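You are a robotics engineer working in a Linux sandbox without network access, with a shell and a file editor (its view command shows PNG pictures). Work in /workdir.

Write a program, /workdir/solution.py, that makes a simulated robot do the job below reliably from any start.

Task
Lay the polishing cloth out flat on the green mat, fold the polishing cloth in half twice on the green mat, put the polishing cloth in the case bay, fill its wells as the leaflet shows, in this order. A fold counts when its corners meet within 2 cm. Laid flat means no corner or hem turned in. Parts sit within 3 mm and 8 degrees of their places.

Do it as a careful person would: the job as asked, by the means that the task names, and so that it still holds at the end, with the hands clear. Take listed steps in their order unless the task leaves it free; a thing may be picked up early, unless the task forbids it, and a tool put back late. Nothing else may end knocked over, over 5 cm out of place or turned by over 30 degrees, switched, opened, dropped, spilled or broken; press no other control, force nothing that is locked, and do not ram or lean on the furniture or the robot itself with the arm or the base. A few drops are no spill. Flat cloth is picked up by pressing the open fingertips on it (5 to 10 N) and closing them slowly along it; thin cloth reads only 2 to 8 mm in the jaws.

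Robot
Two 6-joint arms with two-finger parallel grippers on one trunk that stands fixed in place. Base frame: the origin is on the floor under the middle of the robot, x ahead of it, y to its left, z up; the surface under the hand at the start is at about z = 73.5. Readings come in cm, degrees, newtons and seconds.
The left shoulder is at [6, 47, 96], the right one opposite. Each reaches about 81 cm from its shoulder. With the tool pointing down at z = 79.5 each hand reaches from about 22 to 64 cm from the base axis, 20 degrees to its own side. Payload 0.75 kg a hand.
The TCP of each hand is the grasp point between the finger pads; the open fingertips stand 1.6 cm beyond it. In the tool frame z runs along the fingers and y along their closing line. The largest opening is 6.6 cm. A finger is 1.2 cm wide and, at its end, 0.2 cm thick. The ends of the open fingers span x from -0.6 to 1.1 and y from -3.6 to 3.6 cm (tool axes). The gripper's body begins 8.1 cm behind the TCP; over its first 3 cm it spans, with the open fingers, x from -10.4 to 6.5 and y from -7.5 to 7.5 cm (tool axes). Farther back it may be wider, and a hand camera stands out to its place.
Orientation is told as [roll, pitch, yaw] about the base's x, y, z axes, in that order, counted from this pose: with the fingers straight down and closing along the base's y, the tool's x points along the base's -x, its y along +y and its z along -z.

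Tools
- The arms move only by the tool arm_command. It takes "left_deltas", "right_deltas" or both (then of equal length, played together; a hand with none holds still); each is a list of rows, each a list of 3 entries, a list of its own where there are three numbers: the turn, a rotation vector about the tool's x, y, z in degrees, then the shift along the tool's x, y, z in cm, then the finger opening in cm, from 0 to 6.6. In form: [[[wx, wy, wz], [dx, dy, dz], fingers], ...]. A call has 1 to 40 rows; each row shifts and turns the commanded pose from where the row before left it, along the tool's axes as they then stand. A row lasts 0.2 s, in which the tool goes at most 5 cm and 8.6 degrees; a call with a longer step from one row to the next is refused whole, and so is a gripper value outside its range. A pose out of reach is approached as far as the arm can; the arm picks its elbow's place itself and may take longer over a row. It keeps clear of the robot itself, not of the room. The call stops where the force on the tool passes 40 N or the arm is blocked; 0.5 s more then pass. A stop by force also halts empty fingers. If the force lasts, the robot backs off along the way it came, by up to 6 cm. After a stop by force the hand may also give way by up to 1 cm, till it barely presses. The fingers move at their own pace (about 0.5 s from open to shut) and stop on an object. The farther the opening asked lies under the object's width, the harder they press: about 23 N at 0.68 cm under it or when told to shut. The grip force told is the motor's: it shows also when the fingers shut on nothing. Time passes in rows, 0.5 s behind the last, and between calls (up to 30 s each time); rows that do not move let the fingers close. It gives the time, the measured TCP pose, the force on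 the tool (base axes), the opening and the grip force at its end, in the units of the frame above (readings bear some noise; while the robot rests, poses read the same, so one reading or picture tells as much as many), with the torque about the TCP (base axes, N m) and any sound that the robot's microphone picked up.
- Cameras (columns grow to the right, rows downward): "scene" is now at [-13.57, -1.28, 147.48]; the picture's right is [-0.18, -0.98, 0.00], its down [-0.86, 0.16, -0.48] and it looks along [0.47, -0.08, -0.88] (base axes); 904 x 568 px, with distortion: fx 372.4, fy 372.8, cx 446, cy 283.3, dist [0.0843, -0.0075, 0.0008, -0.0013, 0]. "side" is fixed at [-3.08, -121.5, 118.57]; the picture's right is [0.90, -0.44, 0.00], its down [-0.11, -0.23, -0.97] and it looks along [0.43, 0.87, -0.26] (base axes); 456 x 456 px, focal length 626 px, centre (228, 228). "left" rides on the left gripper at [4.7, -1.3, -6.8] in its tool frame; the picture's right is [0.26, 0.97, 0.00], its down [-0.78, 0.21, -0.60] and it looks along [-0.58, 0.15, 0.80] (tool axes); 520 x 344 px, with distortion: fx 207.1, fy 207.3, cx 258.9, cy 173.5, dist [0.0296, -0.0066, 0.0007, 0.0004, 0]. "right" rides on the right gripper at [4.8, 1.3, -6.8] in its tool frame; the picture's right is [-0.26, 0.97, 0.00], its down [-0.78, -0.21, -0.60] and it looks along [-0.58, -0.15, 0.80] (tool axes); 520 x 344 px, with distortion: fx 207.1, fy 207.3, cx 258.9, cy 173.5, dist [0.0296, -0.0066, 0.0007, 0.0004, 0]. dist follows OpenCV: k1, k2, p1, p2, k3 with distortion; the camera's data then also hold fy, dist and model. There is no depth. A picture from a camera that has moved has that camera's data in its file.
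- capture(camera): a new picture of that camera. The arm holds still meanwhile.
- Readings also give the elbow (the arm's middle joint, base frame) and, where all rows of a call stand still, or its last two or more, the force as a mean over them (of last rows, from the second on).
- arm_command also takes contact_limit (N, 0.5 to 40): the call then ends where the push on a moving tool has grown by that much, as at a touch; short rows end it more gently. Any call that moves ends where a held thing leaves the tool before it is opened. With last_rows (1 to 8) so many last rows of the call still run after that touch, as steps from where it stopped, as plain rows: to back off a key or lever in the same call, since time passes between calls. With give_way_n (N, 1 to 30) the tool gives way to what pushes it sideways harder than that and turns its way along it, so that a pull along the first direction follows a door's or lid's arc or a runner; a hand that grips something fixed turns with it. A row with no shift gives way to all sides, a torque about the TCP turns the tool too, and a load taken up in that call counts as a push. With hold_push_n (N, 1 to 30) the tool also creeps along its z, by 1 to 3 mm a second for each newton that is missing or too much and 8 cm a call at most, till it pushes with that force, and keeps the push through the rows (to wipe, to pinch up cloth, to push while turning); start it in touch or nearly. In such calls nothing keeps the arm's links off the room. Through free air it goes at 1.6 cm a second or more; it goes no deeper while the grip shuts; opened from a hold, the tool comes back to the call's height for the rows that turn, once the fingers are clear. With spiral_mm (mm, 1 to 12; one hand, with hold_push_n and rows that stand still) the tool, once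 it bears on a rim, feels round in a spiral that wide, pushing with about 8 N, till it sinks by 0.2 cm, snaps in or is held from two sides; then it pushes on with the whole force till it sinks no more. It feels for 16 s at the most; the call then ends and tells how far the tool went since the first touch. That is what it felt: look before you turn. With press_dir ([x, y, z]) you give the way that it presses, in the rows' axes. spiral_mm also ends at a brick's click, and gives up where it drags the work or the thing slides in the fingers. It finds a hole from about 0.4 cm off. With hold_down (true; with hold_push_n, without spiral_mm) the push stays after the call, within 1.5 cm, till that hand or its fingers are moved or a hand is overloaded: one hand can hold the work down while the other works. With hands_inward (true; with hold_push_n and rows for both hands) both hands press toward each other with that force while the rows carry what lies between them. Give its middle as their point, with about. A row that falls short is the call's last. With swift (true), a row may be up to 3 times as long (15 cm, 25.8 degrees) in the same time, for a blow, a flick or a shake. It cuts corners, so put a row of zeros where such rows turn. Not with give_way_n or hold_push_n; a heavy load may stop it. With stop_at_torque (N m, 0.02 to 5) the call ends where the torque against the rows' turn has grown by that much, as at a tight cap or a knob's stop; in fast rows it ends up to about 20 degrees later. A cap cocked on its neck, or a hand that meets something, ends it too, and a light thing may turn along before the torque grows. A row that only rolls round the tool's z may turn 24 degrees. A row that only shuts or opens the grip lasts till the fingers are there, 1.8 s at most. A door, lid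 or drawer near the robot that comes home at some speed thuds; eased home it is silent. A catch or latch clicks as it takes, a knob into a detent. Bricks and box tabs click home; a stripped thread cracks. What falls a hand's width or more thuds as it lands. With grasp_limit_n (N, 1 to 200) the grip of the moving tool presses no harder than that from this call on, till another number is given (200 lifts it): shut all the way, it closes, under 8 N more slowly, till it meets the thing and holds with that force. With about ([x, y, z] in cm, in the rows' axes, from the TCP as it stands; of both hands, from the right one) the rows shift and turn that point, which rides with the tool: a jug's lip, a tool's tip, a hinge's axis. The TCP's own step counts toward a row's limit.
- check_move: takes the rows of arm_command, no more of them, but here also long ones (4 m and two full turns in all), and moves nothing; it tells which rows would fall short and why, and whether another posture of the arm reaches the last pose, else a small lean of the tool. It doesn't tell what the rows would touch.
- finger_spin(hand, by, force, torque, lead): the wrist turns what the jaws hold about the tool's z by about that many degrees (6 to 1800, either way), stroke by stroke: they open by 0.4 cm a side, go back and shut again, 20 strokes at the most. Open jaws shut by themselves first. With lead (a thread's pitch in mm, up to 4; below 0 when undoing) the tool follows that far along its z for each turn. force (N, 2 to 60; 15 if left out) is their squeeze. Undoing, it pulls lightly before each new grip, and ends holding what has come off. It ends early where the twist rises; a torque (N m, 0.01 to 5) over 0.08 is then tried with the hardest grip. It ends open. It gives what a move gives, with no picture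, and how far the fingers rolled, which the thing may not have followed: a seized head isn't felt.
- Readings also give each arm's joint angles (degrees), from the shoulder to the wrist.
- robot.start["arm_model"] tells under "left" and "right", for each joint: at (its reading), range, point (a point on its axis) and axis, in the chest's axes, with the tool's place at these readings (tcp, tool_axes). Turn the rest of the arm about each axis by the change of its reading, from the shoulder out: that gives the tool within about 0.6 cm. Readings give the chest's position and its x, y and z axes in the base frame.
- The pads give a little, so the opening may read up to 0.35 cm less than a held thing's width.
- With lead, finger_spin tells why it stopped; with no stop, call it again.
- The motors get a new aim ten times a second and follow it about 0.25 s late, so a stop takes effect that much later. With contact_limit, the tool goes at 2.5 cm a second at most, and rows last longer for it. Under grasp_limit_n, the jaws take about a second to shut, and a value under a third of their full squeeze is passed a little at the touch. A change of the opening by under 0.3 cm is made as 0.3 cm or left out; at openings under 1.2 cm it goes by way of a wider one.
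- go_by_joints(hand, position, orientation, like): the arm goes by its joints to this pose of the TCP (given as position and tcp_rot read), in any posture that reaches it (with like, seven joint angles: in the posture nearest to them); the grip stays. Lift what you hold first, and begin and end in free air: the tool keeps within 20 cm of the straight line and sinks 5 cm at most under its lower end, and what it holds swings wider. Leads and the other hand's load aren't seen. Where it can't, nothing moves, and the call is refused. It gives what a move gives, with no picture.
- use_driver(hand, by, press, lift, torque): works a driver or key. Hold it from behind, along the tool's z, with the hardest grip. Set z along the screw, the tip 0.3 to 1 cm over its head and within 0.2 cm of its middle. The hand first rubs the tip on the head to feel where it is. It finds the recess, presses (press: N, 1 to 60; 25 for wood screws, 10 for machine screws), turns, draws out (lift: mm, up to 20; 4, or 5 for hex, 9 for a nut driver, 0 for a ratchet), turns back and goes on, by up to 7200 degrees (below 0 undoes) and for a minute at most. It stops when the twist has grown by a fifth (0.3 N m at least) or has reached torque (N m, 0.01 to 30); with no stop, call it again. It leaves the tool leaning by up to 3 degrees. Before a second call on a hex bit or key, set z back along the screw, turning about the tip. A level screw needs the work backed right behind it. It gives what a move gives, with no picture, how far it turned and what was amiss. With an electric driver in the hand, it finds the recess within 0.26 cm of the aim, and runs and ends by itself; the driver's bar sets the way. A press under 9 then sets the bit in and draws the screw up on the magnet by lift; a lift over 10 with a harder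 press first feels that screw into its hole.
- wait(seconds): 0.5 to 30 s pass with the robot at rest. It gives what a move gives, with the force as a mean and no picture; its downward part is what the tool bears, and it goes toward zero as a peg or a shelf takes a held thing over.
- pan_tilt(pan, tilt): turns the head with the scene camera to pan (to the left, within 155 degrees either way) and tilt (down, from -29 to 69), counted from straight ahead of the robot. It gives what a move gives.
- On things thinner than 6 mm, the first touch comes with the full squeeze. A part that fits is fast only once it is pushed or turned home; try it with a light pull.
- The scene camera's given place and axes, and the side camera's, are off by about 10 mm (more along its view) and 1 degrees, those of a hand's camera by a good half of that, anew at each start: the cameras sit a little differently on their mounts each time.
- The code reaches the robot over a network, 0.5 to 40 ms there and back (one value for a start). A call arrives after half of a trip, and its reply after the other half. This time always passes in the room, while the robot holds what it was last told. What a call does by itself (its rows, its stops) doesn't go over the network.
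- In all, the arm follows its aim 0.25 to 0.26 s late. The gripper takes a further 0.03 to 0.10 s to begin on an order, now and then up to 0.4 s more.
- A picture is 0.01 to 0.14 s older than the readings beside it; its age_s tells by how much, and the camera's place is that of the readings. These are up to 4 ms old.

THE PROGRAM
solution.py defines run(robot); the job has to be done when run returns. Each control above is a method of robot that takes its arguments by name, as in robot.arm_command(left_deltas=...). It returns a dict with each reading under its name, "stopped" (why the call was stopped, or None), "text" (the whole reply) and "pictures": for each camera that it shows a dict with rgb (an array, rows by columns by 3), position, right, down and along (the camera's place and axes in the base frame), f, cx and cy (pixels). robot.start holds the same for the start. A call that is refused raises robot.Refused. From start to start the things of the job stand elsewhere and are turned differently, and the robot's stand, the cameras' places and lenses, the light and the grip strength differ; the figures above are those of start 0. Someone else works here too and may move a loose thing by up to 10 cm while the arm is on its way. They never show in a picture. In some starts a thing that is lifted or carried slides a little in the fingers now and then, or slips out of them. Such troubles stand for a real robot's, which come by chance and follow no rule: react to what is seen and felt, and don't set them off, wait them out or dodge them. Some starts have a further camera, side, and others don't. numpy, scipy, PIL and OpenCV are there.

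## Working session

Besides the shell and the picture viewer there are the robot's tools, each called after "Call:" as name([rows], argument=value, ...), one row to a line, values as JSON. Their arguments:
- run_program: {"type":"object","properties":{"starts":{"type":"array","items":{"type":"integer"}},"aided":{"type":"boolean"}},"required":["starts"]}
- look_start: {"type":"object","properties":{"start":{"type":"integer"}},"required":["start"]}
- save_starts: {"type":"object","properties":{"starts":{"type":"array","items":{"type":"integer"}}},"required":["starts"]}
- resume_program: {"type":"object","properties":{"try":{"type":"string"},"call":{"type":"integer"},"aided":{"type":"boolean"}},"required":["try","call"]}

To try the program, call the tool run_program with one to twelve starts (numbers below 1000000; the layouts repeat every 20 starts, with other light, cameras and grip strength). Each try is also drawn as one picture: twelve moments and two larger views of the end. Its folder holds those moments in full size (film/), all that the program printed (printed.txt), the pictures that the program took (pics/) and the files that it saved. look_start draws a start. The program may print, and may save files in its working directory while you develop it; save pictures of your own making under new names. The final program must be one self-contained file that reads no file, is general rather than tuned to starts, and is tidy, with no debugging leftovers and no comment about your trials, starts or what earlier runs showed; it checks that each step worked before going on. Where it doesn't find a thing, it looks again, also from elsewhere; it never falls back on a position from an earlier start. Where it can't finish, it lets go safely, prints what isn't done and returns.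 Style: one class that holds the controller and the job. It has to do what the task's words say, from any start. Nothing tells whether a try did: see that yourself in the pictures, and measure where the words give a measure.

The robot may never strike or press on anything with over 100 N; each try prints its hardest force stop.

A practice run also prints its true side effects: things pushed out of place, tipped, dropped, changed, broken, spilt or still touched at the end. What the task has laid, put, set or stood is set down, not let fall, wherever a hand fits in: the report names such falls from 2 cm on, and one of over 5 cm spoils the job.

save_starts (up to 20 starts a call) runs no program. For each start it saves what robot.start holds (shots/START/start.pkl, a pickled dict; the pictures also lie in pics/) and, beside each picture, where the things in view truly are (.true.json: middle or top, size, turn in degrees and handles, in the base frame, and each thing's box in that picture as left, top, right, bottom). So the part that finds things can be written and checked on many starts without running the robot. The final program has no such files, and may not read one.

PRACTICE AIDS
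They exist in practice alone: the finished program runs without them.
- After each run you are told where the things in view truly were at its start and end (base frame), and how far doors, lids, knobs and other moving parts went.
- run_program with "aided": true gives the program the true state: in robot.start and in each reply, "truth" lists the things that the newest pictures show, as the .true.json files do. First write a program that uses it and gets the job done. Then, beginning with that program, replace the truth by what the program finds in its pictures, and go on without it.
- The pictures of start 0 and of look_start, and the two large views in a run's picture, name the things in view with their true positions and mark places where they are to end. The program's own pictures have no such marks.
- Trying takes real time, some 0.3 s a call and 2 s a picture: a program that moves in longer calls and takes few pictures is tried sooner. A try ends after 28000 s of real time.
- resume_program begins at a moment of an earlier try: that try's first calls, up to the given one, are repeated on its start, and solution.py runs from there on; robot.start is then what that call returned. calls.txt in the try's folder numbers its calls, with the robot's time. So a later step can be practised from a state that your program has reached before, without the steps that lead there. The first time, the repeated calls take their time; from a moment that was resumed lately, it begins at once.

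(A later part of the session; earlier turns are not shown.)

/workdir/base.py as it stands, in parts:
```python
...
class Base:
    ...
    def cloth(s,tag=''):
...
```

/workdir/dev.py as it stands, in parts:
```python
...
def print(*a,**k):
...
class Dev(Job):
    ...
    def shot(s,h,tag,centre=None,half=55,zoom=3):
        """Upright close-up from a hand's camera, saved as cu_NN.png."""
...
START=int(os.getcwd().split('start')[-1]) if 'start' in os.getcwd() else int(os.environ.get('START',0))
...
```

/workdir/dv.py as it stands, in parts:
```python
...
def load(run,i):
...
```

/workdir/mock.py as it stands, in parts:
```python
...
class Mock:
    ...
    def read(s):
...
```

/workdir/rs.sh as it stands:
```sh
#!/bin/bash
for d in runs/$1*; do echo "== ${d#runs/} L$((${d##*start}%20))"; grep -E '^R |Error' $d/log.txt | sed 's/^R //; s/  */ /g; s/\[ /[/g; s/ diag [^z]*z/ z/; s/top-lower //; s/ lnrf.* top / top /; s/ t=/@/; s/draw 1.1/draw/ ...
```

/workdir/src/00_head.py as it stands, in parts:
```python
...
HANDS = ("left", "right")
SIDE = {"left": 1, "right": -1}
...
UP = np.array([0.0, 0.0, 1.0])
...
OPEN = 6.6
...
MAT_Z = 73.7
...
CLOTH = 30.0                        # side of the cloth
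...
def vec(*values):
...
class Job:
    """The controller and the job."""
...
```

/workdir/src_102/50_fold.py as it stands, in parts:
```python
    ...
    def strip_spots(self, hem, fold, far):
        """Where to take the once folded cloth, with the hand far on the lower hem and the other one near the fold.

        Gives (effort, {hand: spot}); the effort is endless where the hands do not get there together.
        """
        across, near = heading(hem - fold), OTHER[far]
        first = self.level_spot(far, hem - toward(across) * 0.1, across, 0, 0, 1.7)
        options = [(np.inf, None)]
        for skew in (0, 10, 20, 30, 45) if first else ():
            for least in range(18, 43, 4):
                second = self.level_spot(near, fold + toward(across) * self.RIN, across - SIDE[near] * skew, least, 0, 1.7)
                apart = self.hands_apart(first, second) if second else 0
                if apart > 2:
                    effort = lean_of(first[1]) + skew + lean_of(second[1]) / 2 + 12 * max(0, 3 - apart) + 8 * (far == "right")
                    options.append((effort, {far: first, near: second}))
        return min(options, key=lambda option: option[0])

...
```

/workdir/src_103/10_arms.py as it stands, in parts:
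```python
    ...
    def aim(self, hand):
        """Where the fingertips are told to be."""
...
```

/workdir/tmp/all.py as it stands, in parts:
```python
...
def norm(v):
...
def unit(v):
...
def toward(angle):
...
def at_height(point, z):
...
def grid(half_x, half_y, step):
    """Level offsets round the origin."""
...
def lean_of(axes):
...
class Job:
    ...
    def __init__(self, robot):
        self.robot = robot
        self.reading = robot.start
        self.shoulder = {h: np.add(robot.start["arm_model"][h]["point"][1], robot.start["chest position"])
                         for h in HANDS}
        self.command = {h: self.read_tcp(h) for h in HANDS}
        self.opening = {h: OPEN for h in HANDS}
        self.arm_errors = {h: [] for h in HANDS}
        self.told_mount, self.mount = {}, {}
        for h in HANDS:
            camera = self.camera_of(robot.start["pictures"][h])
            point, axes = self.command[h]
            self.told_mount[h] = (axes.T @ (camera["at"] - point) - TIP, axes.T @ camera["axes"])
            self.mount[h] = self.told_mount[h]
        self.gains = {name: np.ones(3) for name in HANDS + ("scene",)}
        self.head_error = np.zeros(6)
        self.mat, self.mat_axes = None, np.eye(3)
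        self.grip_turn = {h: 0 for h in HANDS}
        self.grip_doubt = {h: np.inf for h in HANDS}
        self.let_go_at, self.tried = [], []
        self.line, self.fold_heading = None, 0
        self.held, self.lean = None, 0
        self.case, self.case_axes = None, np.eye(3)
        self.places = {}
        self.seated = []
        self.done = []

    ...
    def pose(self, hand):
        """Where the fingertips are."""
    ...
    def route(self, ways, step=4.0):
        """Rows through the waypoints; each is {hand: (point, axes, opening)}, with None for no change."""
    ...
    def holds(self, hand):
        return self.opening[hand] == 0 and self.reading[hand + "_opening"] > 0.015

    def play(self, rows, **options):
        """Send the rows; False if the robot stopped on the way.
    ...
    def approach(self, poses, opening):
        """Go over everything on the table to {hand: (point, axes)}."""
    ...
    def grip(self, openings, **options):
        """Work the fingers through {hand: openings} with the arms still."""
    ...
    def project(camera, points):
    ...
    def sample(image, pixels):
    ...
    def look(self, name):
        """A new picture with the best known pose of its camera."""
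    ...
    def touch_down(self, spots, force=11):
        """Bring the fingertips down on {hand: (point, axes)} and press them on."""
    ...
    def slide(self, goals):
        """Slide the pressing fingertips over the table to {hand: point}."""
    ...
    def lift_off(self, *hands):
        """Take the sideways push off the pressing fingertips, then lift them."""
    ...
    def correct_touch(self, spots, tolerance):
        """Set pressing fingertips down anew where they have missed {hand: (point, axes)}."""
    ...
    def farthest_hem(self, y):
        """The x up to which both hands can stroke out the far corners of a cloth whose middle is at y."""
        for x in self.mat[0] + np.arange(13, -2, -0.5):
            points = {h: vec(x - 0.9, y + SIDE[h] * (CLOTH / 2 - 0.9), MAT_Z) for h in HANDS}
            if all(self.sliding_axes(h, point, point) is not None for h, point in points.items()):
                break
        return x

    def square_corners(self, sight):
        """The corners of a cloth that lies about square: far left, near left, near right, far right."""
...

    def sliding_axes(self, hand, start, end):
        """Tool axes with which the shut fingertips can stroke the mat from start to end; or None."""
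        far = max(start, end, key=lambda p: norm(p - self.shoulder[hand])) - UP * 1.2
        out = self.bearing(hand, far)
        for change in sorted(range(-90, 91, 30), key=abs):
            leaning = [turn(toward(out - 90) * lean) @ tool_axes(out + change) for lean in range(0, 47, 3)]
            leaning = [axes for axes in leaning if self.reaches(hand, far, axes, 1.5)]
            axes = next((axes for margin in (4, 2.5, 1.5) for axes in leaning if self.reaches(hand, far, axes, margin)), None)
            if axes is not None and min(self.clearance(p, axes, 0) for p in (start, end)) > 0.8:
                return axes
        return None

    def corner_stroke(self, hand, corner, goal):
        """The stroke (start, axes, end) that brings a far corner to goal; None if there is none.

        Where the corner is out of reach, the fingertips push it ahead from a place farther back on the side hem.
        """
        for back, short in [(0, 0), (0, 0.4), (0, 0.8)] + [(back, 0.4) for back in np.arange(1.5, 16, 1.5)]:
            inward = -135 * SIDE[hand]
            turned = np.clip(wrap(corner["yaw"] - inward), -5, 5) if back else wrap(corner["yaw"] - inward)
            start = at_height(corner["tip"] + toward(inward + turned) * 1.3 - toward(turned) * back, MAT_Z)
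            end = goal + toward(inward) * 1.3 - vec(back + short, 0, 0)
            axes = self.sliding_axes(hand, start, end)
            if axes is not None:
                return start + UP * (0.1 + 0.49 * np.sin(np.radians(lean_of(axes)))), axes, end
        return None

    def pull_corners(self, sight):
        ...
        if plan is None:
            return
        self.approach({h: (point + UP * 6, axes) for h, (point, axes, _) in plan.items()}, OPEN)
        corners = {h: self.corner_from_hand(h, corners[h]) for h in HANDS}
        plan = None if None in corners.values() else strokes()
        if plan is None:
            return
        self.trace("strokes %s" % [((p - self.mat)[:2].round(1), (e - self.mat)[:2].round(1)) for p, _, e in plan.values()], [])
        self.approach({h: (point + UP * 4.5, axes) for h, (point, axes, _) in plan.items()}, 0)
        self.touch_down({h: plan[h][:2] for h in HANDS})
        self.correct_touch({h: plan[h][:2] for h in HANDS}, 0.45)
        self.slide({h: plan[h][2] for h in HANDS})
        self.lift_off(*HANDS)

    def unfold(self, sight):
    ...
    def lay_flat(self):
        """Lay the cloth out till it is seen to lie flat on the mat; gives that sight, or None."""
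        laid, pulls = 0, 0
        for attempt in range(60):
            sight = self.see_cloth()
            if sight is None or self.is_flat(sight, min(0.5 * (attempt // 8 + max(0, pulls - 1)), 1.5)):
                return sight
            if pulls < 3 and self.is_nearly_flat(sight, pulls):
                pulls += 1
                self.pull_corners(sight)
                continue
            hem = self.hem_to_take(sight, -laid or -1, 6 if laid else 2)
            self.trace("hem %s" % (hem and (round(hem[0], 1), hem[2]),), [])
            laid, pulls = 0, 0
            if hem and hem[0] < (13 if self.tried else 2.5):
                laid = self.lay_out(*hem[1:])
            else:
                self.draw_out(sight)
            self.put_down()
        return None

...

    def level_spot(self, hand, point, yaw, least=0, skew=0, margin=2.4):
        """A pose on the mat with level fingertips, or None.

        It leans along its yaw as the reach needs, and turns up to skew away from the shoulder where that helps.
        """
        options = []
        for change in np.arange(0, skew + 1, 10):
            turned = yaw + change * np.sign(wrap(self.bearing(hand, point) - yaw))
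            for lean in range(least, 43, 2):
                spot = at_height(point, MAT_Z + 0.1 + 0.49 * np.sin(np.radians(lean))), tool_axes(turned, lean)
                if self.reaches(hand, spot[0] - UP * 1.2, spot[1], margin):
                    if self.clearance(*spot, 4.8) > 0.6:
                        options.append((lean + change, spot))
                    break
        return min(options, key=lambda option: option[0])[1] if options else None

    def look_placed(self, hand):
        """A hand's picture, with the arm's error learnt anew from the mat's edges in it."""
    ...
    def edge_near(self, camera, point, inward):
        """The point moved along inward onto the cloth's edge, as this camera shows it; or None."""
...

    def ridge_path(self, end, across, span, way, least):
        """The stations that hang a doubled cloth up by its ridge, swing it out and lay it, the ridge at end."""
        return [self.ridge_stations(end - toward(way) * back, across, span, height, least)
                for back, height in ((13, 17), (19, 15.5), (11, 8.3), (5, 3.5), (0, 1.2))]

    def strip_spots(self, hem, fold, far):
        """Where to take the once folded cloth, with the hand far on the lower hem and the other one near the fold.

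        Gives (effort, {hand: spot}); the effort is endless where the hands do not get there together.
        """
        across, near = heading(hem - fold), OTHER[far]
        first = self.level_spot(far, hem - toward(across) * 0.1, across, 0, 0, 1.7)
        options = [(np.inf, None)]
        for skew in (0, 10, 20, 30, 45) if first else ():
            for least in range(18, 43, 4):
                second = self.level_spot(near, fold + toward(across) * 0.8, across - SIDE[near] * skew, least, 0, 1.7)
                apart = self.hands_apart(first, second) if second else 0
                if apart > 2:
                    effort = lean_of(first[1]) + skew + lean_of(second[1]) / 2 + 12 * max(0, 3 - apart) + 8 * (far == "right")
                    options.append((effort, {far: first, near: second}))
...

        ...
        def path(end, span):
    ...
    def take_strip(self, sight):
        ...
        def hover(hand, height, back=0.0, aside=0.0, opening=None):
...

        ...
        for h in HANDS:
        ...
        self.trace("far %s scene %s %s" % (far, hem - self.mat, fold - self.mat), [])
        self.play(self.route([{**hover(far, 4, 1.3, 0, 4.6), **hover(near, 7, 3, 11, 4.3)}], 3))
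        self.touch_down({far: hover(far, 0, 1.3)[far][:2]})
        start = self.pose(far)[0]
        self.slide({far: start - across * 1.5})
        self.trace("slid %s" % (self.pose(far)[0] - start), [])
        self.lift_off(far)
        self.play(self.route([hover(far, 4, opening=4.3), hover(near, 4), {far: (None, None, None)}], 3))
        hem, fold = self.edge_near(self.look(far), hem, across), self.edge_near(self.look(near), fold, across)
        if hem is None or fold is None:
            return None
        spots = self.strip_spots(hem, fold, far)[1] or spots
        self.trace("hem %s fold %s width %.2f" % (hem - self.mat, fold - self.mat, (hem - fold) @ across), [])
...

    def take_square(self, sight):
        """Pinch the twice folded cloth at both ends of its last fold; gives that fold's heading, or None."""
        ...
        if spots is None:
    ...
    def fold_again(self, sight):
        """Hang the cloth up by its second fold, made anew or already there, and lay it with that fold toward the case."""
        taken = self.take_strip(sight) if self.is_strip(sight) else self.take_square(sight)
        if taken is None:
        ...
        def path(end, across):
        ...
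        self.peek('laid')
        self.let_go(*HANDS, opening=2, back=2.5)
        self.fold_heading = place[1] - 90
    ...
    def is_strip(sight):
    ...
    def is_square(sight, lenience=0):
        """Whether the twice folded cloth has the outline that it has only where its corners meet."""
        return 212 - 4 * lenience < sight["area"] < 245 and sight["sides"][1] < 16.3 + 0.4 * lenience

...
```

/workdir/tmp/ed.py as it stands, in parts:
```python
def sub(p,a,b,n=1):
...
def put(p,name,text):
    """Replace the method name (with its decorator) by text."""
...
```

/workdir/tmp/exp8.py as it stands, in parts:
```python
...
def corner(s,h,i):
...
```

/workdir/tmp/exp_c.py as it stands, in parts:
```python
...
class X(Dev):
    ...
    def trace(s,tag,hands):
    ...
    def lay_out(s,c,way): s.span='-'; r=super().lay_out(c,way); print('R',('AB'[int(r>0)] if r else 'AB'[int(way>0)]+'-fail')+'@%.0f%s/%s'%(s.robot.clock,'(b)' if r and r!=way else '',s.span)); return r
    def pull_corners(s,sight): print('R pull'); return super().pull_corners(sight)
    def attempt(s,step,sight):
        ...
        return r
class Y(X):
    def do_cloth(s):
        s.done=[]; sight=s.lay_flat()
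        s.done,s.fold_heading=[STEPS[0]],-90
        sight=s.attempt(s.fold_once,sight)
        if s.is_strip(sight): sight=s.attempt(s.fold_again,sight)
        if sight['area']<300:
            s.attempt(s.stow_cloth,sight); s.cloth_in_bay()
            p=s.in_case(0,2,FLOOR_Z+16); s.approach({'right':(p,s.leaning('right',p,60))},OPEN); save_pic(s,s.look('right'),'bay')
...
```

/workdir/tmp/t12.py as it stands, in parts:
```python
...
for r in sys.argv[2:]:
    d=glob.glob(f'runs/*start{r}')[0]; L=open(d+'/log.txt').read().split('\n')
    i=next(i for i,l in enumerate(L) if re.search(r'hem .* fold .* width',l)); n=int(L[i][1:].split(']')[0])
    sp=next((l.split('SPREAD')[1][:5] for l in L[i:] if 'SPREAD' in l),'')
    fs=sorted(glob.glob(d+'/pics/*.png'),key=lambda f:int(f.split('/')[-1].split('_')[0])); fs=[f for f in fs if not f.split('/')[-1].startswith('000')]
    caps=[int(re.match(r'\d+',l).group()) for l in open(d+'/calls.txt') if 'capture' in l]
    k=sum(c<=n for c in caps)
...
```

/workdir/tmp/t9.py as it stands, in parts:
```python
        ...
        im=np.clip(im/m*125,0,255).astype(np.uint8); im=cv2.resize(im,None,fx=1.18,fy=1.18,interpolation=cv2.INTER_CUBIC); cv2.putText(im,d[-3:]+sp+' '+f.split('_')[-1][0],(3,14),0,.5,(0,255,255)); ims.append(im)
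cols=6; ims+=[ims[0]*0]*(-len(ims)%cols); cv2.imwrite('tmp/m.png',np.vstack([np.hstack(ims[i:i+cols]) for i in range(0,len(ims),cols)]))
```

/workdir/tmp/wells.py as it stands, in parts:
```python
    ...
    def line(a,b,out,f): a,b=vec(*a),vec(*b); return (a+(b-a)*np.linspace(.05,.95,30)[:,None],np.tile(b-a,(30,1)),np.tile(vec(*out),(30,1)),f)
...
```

```bash
cd /workdir && cat > tmp/t13.py <<'E'
import sys,glob,re,numpy as np
rows=[]
def hands(l): 
    return {h:(np.array(p.split(),float),np.array(g.split(),float),float(o)) for h,p,g,o in re.findall(r'\| (\w) at \[(.*?)\] lag \[(.*?)\].*? op ([\d.]+)',l)}
for r in sys.argv[1:]:
  for d in sorted(glob.glob(f'runs/{r}*')):
    L=open(d+'/log.txt').read().split('\n')
    for i,l in enumerate(L):
        if not re.search(r'hem .* fold .* width',l): continue
        rest=L[i:i+40]; g=lambda pat:next((x for x in rest if re.search(pat,x)),'')
        if not g('R square along') or not g(r'\] laid'): continue
        out=[]
        for t in ('down off',r'\] pinch',r'\] laid'):
            H=hands(g(t))
            if len(H)<2: continue
            v=H['l'][0]-H['r'][0]; w=v+H['l'][1]-H['r'][1]; out.append('%.1f/%.1f'%(np.linalg.norm(v[:2]),np.linalg.norm(w[:2])))
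        sq=re.sub(r' +',' ',g('R square along'))
        rows.append((float(sq.split('SPREAD')[1].split()[0]),d[-3:],*out,'z %.1f %.1f op %.2f %.2f'%(H['l'][0][2],H['r'][0][2],H['l'][2],H['r'][2]),g('rolls').split('rolls')[-1].split(' t=')[0],sq[15:].split(' z ')[0]))
for r in sorted(rows): print(*r)
E
python3 tmp/t13.py 102 103 104; grep -n 'PULL' src_096/50_fold.py runs/09[1289]*/solution.py runs/08[5-9]*/solution.py | cut -c1-220
```

```text
0.88 500 13.8/13.5 13.3/13.6 13.4/12.9 z 1.4 1.1 op 0.15 0.22  [-6. 18.] [ 0.1 -0.4 0.1 0.2] out [ 0.5 -0.2 -0.2 -0.2]
1.24 503 13.4/13.5 12.9/13.5 12.7/15.4 z 1.2 1.4 op 0.27 0.23  [ 3. 18.] [-0.1 -0.4 0.3 0.2] out [ 0.2 -0.2 -0.2 0.1]
1.26 552 13.7/13.7 13.8/13.8 13.6/14.1 z 1.4 1.3 op 0.19 0.29  [-3. 21.] [ 0.3 -0.1 -0. -0.2] out [ 0.2 -0.3 -0.4 0.4]
1.27 512 13.8/14.7 13.6/13.6 13.2/14.4 z 1.4 1.6 op 0.57 0.30  [ 3. 33.] [ 0.5 -0.2 -0.1 -0.2] out [ 0.3 -0.6 -0.3 0.6]
1.5 530 13.7/14.1 13.1/13.7 13.6/14.1 z 1.2 0.9 op 0.20 0.23  [12. 33.] [ 0.5 -0.5 -0. -0. ] out [ 0.3 -0.4 -0.7 0.7]
1.53 522 13.6/13.5 13.3/13.6 13.4/13.3 z 1.0 1.4 op 0.17 0.23  [15. 27.] [ 0. -0. 0.4 -0.4] out [ 0.8 -0.6 -0.6 0.4]
1.54 514 13.6/13.6 13.2/13.7 13.7/13.2 z 1.3 1.4 op 0.16 0.25  [12. 12.] [-0. -0. 0.6 -0.6] out [ 0.2 -0.4 -0.4 0.5]
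1.66 524 13.7/13.8 13.4/13.7 13.7/13.7 z 1.4 1.3 op 0.16 0.26  [-6. 18.] [ 0.3 -0.3 0.2 -0.2] out [ 0.5 -0.3 -0.8 0.6]
1.69 542 13.4/13.8 13.1/13.6 13.8/12.9 z 1.2 1.2 op 0.15 0.25  [15. 27.] [ 0.5 -0.5 -0.1 0. ] out [ 0.6 -0.3 -0.9 0.6]
1.81 540 13.8/13.9 13.7/13.7 13.7/14.1 z 1.1 1.2 op 0.18 0.29  [-3. 18.] [ 0.2 -0.5 0.5 -0.2] out [ 0.5 -0.1 -0.9 0.6]
2.28 520 13.4/14.1 13.0/13.6 13.4/14.3 z 0.7 1.3 op 0.16 0.29  [-6. 21.] [ 0.9 0. 0.3 -1.2] out [ 0.1 -0.4 -0.3 0.6]
2.28 544 13.4/13.8 13.3/13.6 13.3/13.9 z 0.5 1.1 op 0.24 0.21  [-6. 18.] [ 0.9 -0.6 -0.1 -0.2] out [ 0.7 -0.3 -1.3 0.8]
2.36 537 13.2/13.3 13.2/13.4 13.4/13.0 z 1.1 1.4 op 0.26 0.22  [ 6. 15.] [-0.8 0.6 1.3 -1. ] out [ 0.6 0.1 -0.5 -0.2]
3.03 546 13.5/13.8 13.3/13.5 13.1/13.4 z 0.7 1.1 op 0.23 0.21  [ 6. 21.] [-1.8 -0.1 1.2 0.7] out [ 0. 0.6 0. -0.7]
3.26 510 13.8/13.7 13.5/13.7 14.0/13.3 z 1.0 1.3 op 0.15 0.18  [ 9. 21.] [ 2. -1.2 -0.9 0.1] out [ 0.3 -0.4 -0.6 0.8]
3.78 528 13.6/13.5 13.7/13.7 13.6/13.1 z 1.1 1.2 op 0.20 0.20  [ 0. 18.] [ 1.7 -0.6 -1.3 0.1] out [ 0.9 -1. -1.4 1.4]
4.54 548 13.6/13.9 13.3/13.7 13.6/13.9 z 1.3 1.2 op 0.20 0.32  [ 0. 18.] [ 1.4 -1.8 -0.7 1.2] out [-0.9 1.8 0.8 -1.6]
5.05 526 13.3/14.4 13.0/13.4 13.3/13.7 z 1.3 1.2 op 0.22 0.19  [ 6. 18.] [ 2.7 0.7 -1.2 -2. ] out [ 0.9 -0.5 -2.3 1.9]
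5.35 507 13.4/13.0 13.0/13.6 13.4/14.3 z 1.3 1.4 op 0.20 0.20  [12. 30.] [ 1.5 0.3 -3.2 1.4] out [ 0.1 -0.1 1.3 -1.3]
14.28 550 13.7/13.6 13.4/13.4 13.2/12.4 z 1.2 1.3 op 0.18 0.18  [ 9. 18.] [-3.1 -6.7 2.3 7.5] out [ 0.2 -2.2 2.6 -0.6]
17.74 553 13.7/13.4 13.6/13.6 13.9/12.8 z 1.3 1.2 op 0.18 0.18  [ 0. 27.] [ -2.7 -10.7 6.6 6.9] out [ 0.2 -1.5 0.4 0.9]
src_096/50_fold.py:87:    ALPHA, SHIFT, RIN, SLIDE, TILT, PULL, BACK = 13, 0, 0.8, 1.6, 0, 0, 19
src_096/50_fold.py:182:                arm = arm + unit(arm) * self.PULL / 2
```

```bash
cd /workdir && cat > tmp/t14.py <<'E'
import sys,glob,re,cv2,numpy as np,json,pickle
sys.path.insert(0,'/workdir'); import dev; from dev import *
import builtins; print=builtins.print
ims=[]
for r in sys.argv[1:]:
    d=glob.glob(f'runs/*start{r}')[0]; L=open(d+'/log.txt').read().split('\n')
    i=next(i for i,l in enumerate(L) if re.search(r'hem .* fold .* width',l)); n=int(L[i][1:].split(']')[0])
    sp=next((l.split('SPREAD')[1][:5] for l in L[i:] if 'SPREAD' in l),'')
    fs=sorted(glob.glob(d+'/pics/*.png'),key=lambda f:int(f.split('/')[-1].split('_')[0])); fs=[f for f in fs if not f.split('/')[-1].startswith('000')]
    caps=[int(re.match(r'\d+',l).group()) for l in open(d+'/calls.txt') if 'capture' in l]
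    f=fs[sum(c<=n for c in caps)-2]; hand=f.split('_')[-1][:-4]
    k=int([l for l in L[:i] if 'SNAP' in l][-1].split()[2]); st=pickle.load(open(f'{d}/state_{k:02d}.pkl','rb'))[0]
    s=Job.__new__(Job); s.__dict__.update(st); s.reading=dict(s.reading); s.reading[hand+'_opening']=4.3
    j=json.load(open(f[:-4]+'.json')); j['rgb']=cv2.imread(f)[...,::-1]
    class R:
        def capture(self,camera): return {'pictures':{camera:j}}
    s.robot=R(); cam=s.look(hand)
    hem,fold=(np.array(x.split(),float)+s.mat for x in re.findall(r'\[(.*?)\]',L[i])[1:3]); across=unit(hem-fold)
    hem=s.edge_near(cam,hem,across)
    pts=hem+grid(2.5,6,0.05).reshape(241,101,3)@np.array([-across,np.cross(UP,across),UP])-across*2
    light=np.log(s.sample(cam['rgb'],s.project(cam,pts))@vec(1,0.5,0)+5)
    b=s.bare_band(cam,hem,across) if hasattr(s,'bare_band') else None
    print(r,sp,b)
    im=np.clip((light-np.median(light[:,20:]))*500+140,0,255).astype(np.uint8).T; im=cv2.cvtColor(im,cv2.COLOR_GRAY2BGR)
    if b is not None: cv2.line(im,(0,int(10+b/0.05)),(40,int(10+b/0.05)),(0,0,255))
    im=cv2.resize(im,None,fx=1.3,fy=1.3); cv2.putText(im,r+sp,(3,124),0,.5,(0,255,255)); ims.append(im)
cols=5; ims+=[ims[0]*0]*(-len(ims)%cols); cv2.imwrite('tmp/m.png',np.vstack([np.hstack(ims[i:i+cols]) for i in range(0,len(ims),cols)]))
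E
python3 - <<'E'
exec(open('/workdir/tmp/ed.py').read())
import os; os.chdir('/workdir')
sub('FO','    def ridge_path(self','''    def bare_band(self, camera, hem, across):
        """How far the upper hem lies back from the lower one: it shows as a faint step from dark to light."""
        back, aside = np.meshgrid(np.arange(0.2, 3.2, 0.05), np.arange(-1.5, 1.6, 0.1))
        points = hem - across * back[..., None] + np.cross(UP, across) * aside[..., None]
        light = np.log(self.sample(camera["rgb"], self.project(camera, points)) @ vec(1, 0.5, 0) + 5).mean(0)
        steps = light[4:] - light[:-4]
        return back[0, 1 + (steps - np.convolve(steps, np.ones(21) / 21, "same")).argmax()]

    def ridge_path(self''')
E
python3 tmp/t14.py 540 542 552 500 522 524 530 514 544 546 548 528 507 510 520 537 550 553 547 512 503 526 533 501 | tr '\n' ';'
```

```text
540  1.81 0.7499999999999998;542  1.69 0.7;552  1.26 0.7;500  0.88 1.8499999999999996;522  1.53 1.1999999999999997;524  1.66 1.3499999999999996;530  1.50 1.7499999999999996;514  1.54 1.9499999999999995;544  2.28 0.9999999999999998;546  3.03 1.2499999999999998;548  4.54 0.9499999999999997;528  3.78 1.7999999999999996;507  5.35 1.9999999999999996;510  3.26 2.1499999999999995;520  2.28 2.0999999999999996;537  2.36 2.5999999999999996;550  14.2 0.6499999999999999;553  17.7 0.5499999999999999;547  0.6499999999999999;512  1.27 1.9999999999999996;503  1.24 1.7499999999999996;526  5.05 1.9999999999999996;533  1.7999999999999996;501  2.4499999999999997;
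```

View /workdir/tmp/m.png

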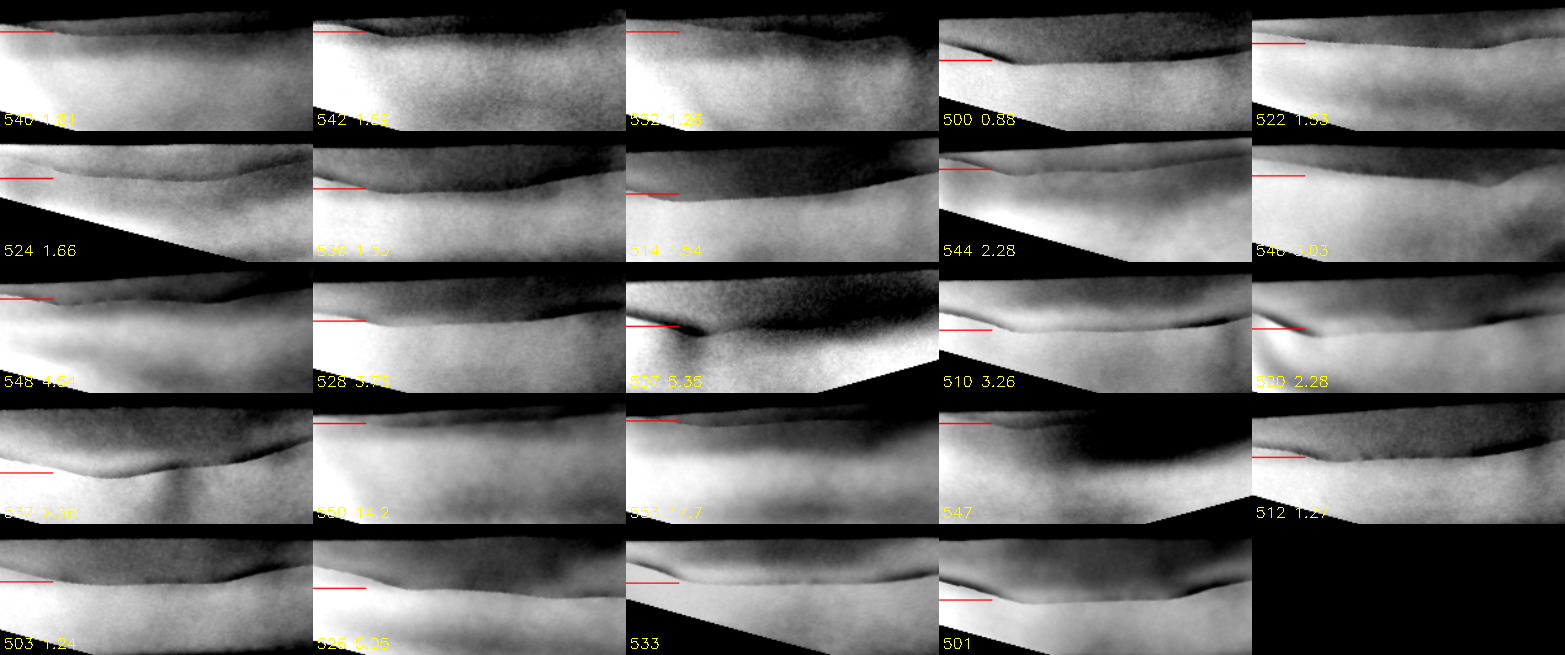

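```bash
cd /workdir && for d in runs/104*; do echo "${d#runs/}"; grep 'flat?' $d/log.txt | sed -n '3,6p' | sed 's/.*flat? //; s/ t=.*//; s/  */ /g'; done
```

```text
104_start540
area 858 hems [28.9 30.2 29.4 29.3] angles [75. 87. 98. 92.] blunt [0.6 0.2 0.3 0. ] over 0.5
area 873 hems [30. 30.1 28.9 29.8] angles [78. 90. 95. 88.] blunt [0.6 0.3 0.3 0.1] over -0.6
104_start541
area 827 hems [27.8 30. 29.8 29.9] angles [84. 94. 85. 50.] blunt [0.7 0.7 0.6 0.3] over 7.1
area 859 hems [30.1 30.6 29.8 29.2] angles [80. 83. 92. 55.] blunt [0.7 0.6 0.3 0.7] over 6.4
area 853 hems [29.6 29.9 28.7 28.9] angles [80. 87. 97. 85.] blunt [0.7 0.4 0.3 0.2] over -1.2
area 845 hems [28.9 30.2 29.4 27.8] angles [80. 87. 97. 87.] blunt [0.7 0.4 0.3 0.1] over -2.3
104_start542
area 838 hems [28.6 29.9 29.5 29.4] angles [76. 93. 93. 58.] blunt [0.4 0.3 0.3 0.1] over 0.6
area 863 hems [29.3 29.8 29.6 29.1] angles [83. 88. 91. 86.] blunt [0.4 0.2 0.4 0.1] over -0.5
104_start544
area 839 hems [27. 30.1 29.6 30. ] angles [87. 90. 94. 68.] blunt [0.6 0.4 0.4 0.1] over 0.5
area 869 hems [29.4 29.5 29.3 29.8] angles [91. 89. 96. 75.] blunt [0.5 0.3 0.3 0.2] over -1.0
104_start546
area 334 hems [16.4 34.7 17.1 34.6] angles [90. 90. 62. 72.] blunt [4. 4. 0.8 1. ] over 21.5
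area 335 hems [37.3 15.1 35.6 15.6] angles [ 90. 126. 47. 90.] blunt [4. 0.3 0.6 4. ] over 9.5
area 875 hems [30.2 28.5 29.8 29.7] angles [103. 91. 93. 79.] blunt [0.3 0.3 0.1 0.5] over -0.6
104_start547
area 832 hems [28.4 30.1 29.6 29.3] angles [78. 92. 93. 48.] blunt [0.3 0.3 0.2 0.1] over 0.6
area 849 hems [28.6 30.2 29.5 28.4] angles [87. 90. 94. 88.] blunt [0.4 0.2 0.3 0.1] over -0.6
area 872 hems [30. 29.8 29.1 29.7] angles [86. 91. 97. 79.] blunt [0.5 0.2 0.2 0.2] over -1.0
104_start548
area 836 hems [27.3 30.5 29.7 28.9] angles [85. 90. 96. 75.] blunt [0.3 0.3 0.2 0.1] over -0.6
area 843 hems [28.7 30.3 29.3 28.3] angles [86. 90. 95. 76.] blunt [0.5 0.3 0.3 0.2] over -2.4
area 853 hems [29.4 30.2 29.3 28.4] angles [83. 90. 96. 82.] blunt [0.6 0.3 0.3 0.3] over -3.0
area 865 hems [29.4 30.4 29.2 28.5] angles [84. 88. 96. 94.] blunt [0.6 0.3 0.3 0.5] over -0.6
104_start550
area 862 hems [28.8 30.3 29.5 30. ] angles [82. 86. 97. 68.] blunt [0.3 0.4 0.3 0.4] over 0.4
area 879 hems [29.9 29.9 29.2 30.1] angles [88. 90. 95. 81.] blunt [0.3 0.2 0.3 0.4] over -1.5
104_start552
area 837 hems [28.6 29.7 29.7 29. ] angles [84. 92. 94. 44.] blunt [0.1 0.3 0.4 0.1] over 0.9
area 875 hems [29.7 30.2 29.2 29.2] angles [80. 90. 97. 86.] blunt [0.3 0.3 0.3 0.1] over -0.6
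104_start553
area 837 hems [28.6 29.6 29.6 29.3] angles [87. 92. 97. 50.] blunt [0.4 0.3 0.4 0.4] over 1.2
area 862 hems [29.2 29.6 29.3 29. ] angles [85. 90. 98. 92.] blunt [0.4 0.2 0.2 0.2] over -0.6
area 859 hems [29.9 29.6 29. 28.8] angles [79. 90. 97. 94.] blunt [0.6 0.3 0.3 0.1] over -2.4
104_start555
area 791 hems [27.9 29.7 29.4 27.2] angles [85. 90. 95. 25.] blunt [0.5 0.3 0.4 1.5] over 3.5
area 836 hems [29.3 30. 29.1 27.1] angles [84. 96. 97. 48.] blunt [0.6 0.2 0.4 1.2] over 2.4
area 837 hems [29.6 29.1 29.3 27.8] angles [ 91. 79. 86. 101.] blunt [0.5 0.7 0.3 0.4] over 3.4
area 824 hems [29.7 29. 29.5 27.2] angles [78. 92. 93. 97.] blunt [0.7 0.4 0.2 0.3] over -2.5
104_start556
area 799 hems [26.8 29.9 29.8 26.5] angles [92. 84. 94. 38.] blunt [0.5 0.4 0.4 0.2] over 0.0
area 857 hems [29. 29.9 29.3 28.4] angles [83. 94. 96. 81.] blunt [0.6 0.1 0.2 0.2] over -0.6
area 820 hems [27.1 30. 29.6 29.4] angles [87. 91. 95. 51.] blunt [0.5 0.3 0.3 0.7] over -0.8
area 843 hems [29.8 29. 29.2 28. ] angles [86. 94. 88. 74.] blunt [0.4 0.1 0.2 0.8] over 3.3
```

```bash
cd /workdir && cp -r src src_104 && python3 - <<'E'
exec(open('/workdir/tmp/ed.py').read())
put('FO','take_square','')
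sub('FO','''        """Hang the cloth up by its second fold, made anew or already there, and lay it with that fold toward the case."""
        taken = self.take_strip(sight) if self.is_strip(sight) else self.take_square(sight)''','''        """Hang the once folded cloth up by its middle and lay it down with the new fold toward the case."""
        taken = self.take_strip(sight)''')
sub('FO','fold + toward(across) * 0.8','fold + toward(across) * self.RIN')
sub('FO','''        self.play(self.route([{**hover(far, 4, 1.3, 0, 4.6), **hover(near, 7, 3, 11, 4.3)}], 3))
        self.touch_down({far: hover(far, 0, 1.3)[far][:2]})
        start = self.pose(far)[0]
        self.slide({far: start - across * 1.5})
        self.trace("slid %s" % (self.pose(far)[0] - start), [])
        self.lift_off(far)
        self.play(self.route([hover(far, 4, opening=4.3), hover(near, 4), {far: (None, None, None)}], 3))
        hem, fold = self.edge_near(self.look(far), hem, across), self.edge_near(self.look(near), fold, across)
        if hem is None or fold is None:
            return None
''','''        bare = 0
        for _ in range(3):
            self.play(self.route([{**hover(far, 4, bare + 1.3, 0, 4.6), **hover(near, 7, 3, 11, 4.3)}], 3))
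            self.touch_down({far: hover(far, 0, bare + 1.3)[far][:2]})
            self.slide({far: self.pose(far)[0] - across * (1.85 - bare * 0.7)})
            self.lift_off(far)
            self.play(self.route([hover(far, 4, opening=4.3)] * 3, 3))
            camera = self.look(far)
            hem = self.edge_near(camera, hem, across)
            if hem is None:
                return None
            bare = self.bare_band(camera, hem, across)
            self.trace("R bare %.2f" % bare, [])
            if bare > 0.85:
                break
        self.play(self.route([hover(near, 4)] * 3, 3))
        fold = self.edge_near(self.look(near), fold, across)
        if fold is None:
            return None
''')
sub('FO','self.let_go(*HANDS, opening=2, back=2.5)','self.let_go(*HANDS, opening=1.4, away=toward(place[1] - 90) * 2.3 + UP * 0.8)')
sub('FO','    def level_spot','    RIN = 0.35\n\n    def level_spot')
put('CH','let_go','''
    def let_go(self, *hands, opening=5.5, away=0):
        """Open the fingers, shift them by away and lift them off the cloth."""
        self.let_go_at = [(self.pose(h)[0], self.grip_doubt[h]) for h in hands if self.holds(h)]
        self.grip({h: np.minimum([2, 4, 5.5, 5.5], opening) for h in hands})
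        aims = {h: self.aim(h) for h in hands}
        self.play(self.route([{h: (point + away + UP * z, axes, None) for h, (point, axes) in aims.items()}
                              for z in (0, 5.5)], 1.7))
''')
sub('FL','''        self.approach({h: (point + UP * 4.5, axes) for h, (point, axes, _) in plan.items()}, 0)
        self.touch_down({h: plan[h][:2] for h in HANDS})
        self.correct_touch({h: plan[h][:2] for h in HANDS}, 0.45)
        self.slide({h: plan[h][2] for h in HANDS})
        self.lift_off(*HANDS)
''','''        self.stroke(plan)

    def spread_sides(self, sight):
        """Stroke the side hems apart a little behind the far corners, which opens the pleats left by the fingers."""
        far_left, near_left, near_right, far_right = (corner["tip"] for corner in self.square_corners(sight))
        edges = {"left": far_left + unit(near_left - far_left) * 6, "right": far_right + unit(near_right - far_right) * 6}
        across = unit(near_left - near_right)

        def strokes():
            plan = {}
            for h, edge in edges.items():
                start = at_height(edge - across * SIDE[h] * 1.3, MAT_Z)
                end = start + across * (((near_left + near_right) / 2 - start) @ across + SIDE[h] * (CLOTH / 2 - 0.9))
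                plan[h] = self.stroke_between(h, start, end)
            return None if None in plan.values() else plan

        plan = strokes()
        if plan is None:
            return
        self.approach({h: (point + UP * 6, axes) for h, (point, axes, _) in plan.items()}, OPEN)
        edges = {h: self.edge_near(self.look_placed(h), edges[h], -across * SIDE[h]) for h in HANDS}
        plan = None if any(edge is None for edge in edges.values()) else strokes()
        if plan is not None:
            self.trace("spread %s" % [((p - self.mat)[:2].round(1), (e - self.mat)[:2].round(1)) for p, _, e in plan.values()], [])
            self.stroke(plan)
''')
sub('FL','''            axes = self.sliding_axes(hand, start, end)
            if axes is not None:
                return start + UP * (0.1 + 0.49 * np.sin(np.radians(lean_of(axes)))), axes, end
        return None
''','''            stroke = self.stroke_between(hand, start, end)
            if stroke is not None:
                return stroke
        return None

    def stroke(self, plan):
        """Press the shut fingertips on the cloth and slide them along {hand: (start, axes, end)}."""
        self.approach({h: (point + UP * 4.5, axes) for h, (point, axes, _) in plan.items()}, 0)
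        self.touch_down({h: plan[h][:2] for h in plan})
        self.correct_touch({h: plan[h][:2] for h in plan}, 0.45)
        self.slide({h: plan[h][2] for h in plan})
        self.lift_off(*plan)
''')
sub('FL','''    def sliding_axes(self, hand, start, end):
        """Tool axes with which the shut fingertips can stroke the mat from start to end; or None."""''','''    def stroke_between(self, hand, start, end):
        """How the shut fingertips can stroke the mat from start to end: (start, axes, end); or None."""''')
sub('FL','''for p in (start, end)) > 0.8:
                return axes''','''for p in (start, end)) > 0.8:
                return start + UP * (0.1 + 0.49 * np.sin(np.radians(lean_of(axes)))), axes, end''')
sub('FL','self.sliding_axes(h, point, point) is not None','self.stroke_between(h, point, point)')
sub('FL','''                pulls += 1
                self.pull_corners(sight)
                continue''','''                if laid and not spread and min(c["angle"] for c in self.square_corners(sight)[::3]) < 77:
                    spread = True
                    self.spread_sides(sight)
                else:
                    pulls += 1
                    self.pull_corners(sight)
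                continue''')
sub('FL','''        laid, pulls = 0, 0
        for attempt''','''        laid, pulls, spread = 0, 0, False
        for attempt''')
sub('FL','            laid, pulls = 0, 0\n','            laid, pulls, spread = 0, 0, False\n')
sub('J','''return 212 - 4 * lenience < sight["area"] < 245 and sight["sides"][1] < 16.3 + 0.4 * lenience''','''return (212 - 4 * lenience < sight["area"] < 245 and sight["sides"][1] < 16.1 + 0.3 * lenience
                and sight["waves"] < 1.7 + 0.5 * lenience)''')
t=open('tmp/exp_c.py').read()
t=t.replace("    def pull_corners(s,sight)","    def spread_sides(s,sight): print('R spread'); return super().spread_sides(sight)\n    def pull_corners(s,sight)")
t=t.replace("class Y(X):\n","""class Y(X):
    watch=False
    def take_strip(s,sight): s.watch=True; return super().take_strip(sight)
    def let_go(s,*a,**k): s.watch=False; return super().let_go(*a,**k)
    def peek(s,tag):
        if not s.watch or tag=='down': return
        for h in HANDS: s.shot(h,'%d %s %s %.2f'%(START,tag,h[0],s.reading[h+'_opening']),half=100)
""")
open('tmp/exp_c.py','w').write(t)
E
sed -i 's/(draw|pull|A/(draw|pull|spread|bare|A/' rs.sh; cp tmp/exp_c.py solution.py; START=120 timeout 500 python3 mock.py 102_start500 0,1,2,3,4,5,6,6,6 2>&1 | tail -5; grep -E '^R |Error|Trace' tmp/mock/log.txt | cut -c1-120
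```

```text
    sight = self.see_cloth()
  File "<string>", line 9, in see_cloth
RuntimeError: time


R draw
R A@51/27.1
R spread
R pull
R pull
R B@188/27.1
R draw
R draw
R draw
R draw
R draw
R draw
Traceback (most recent call last):
RuntimeError: time
```

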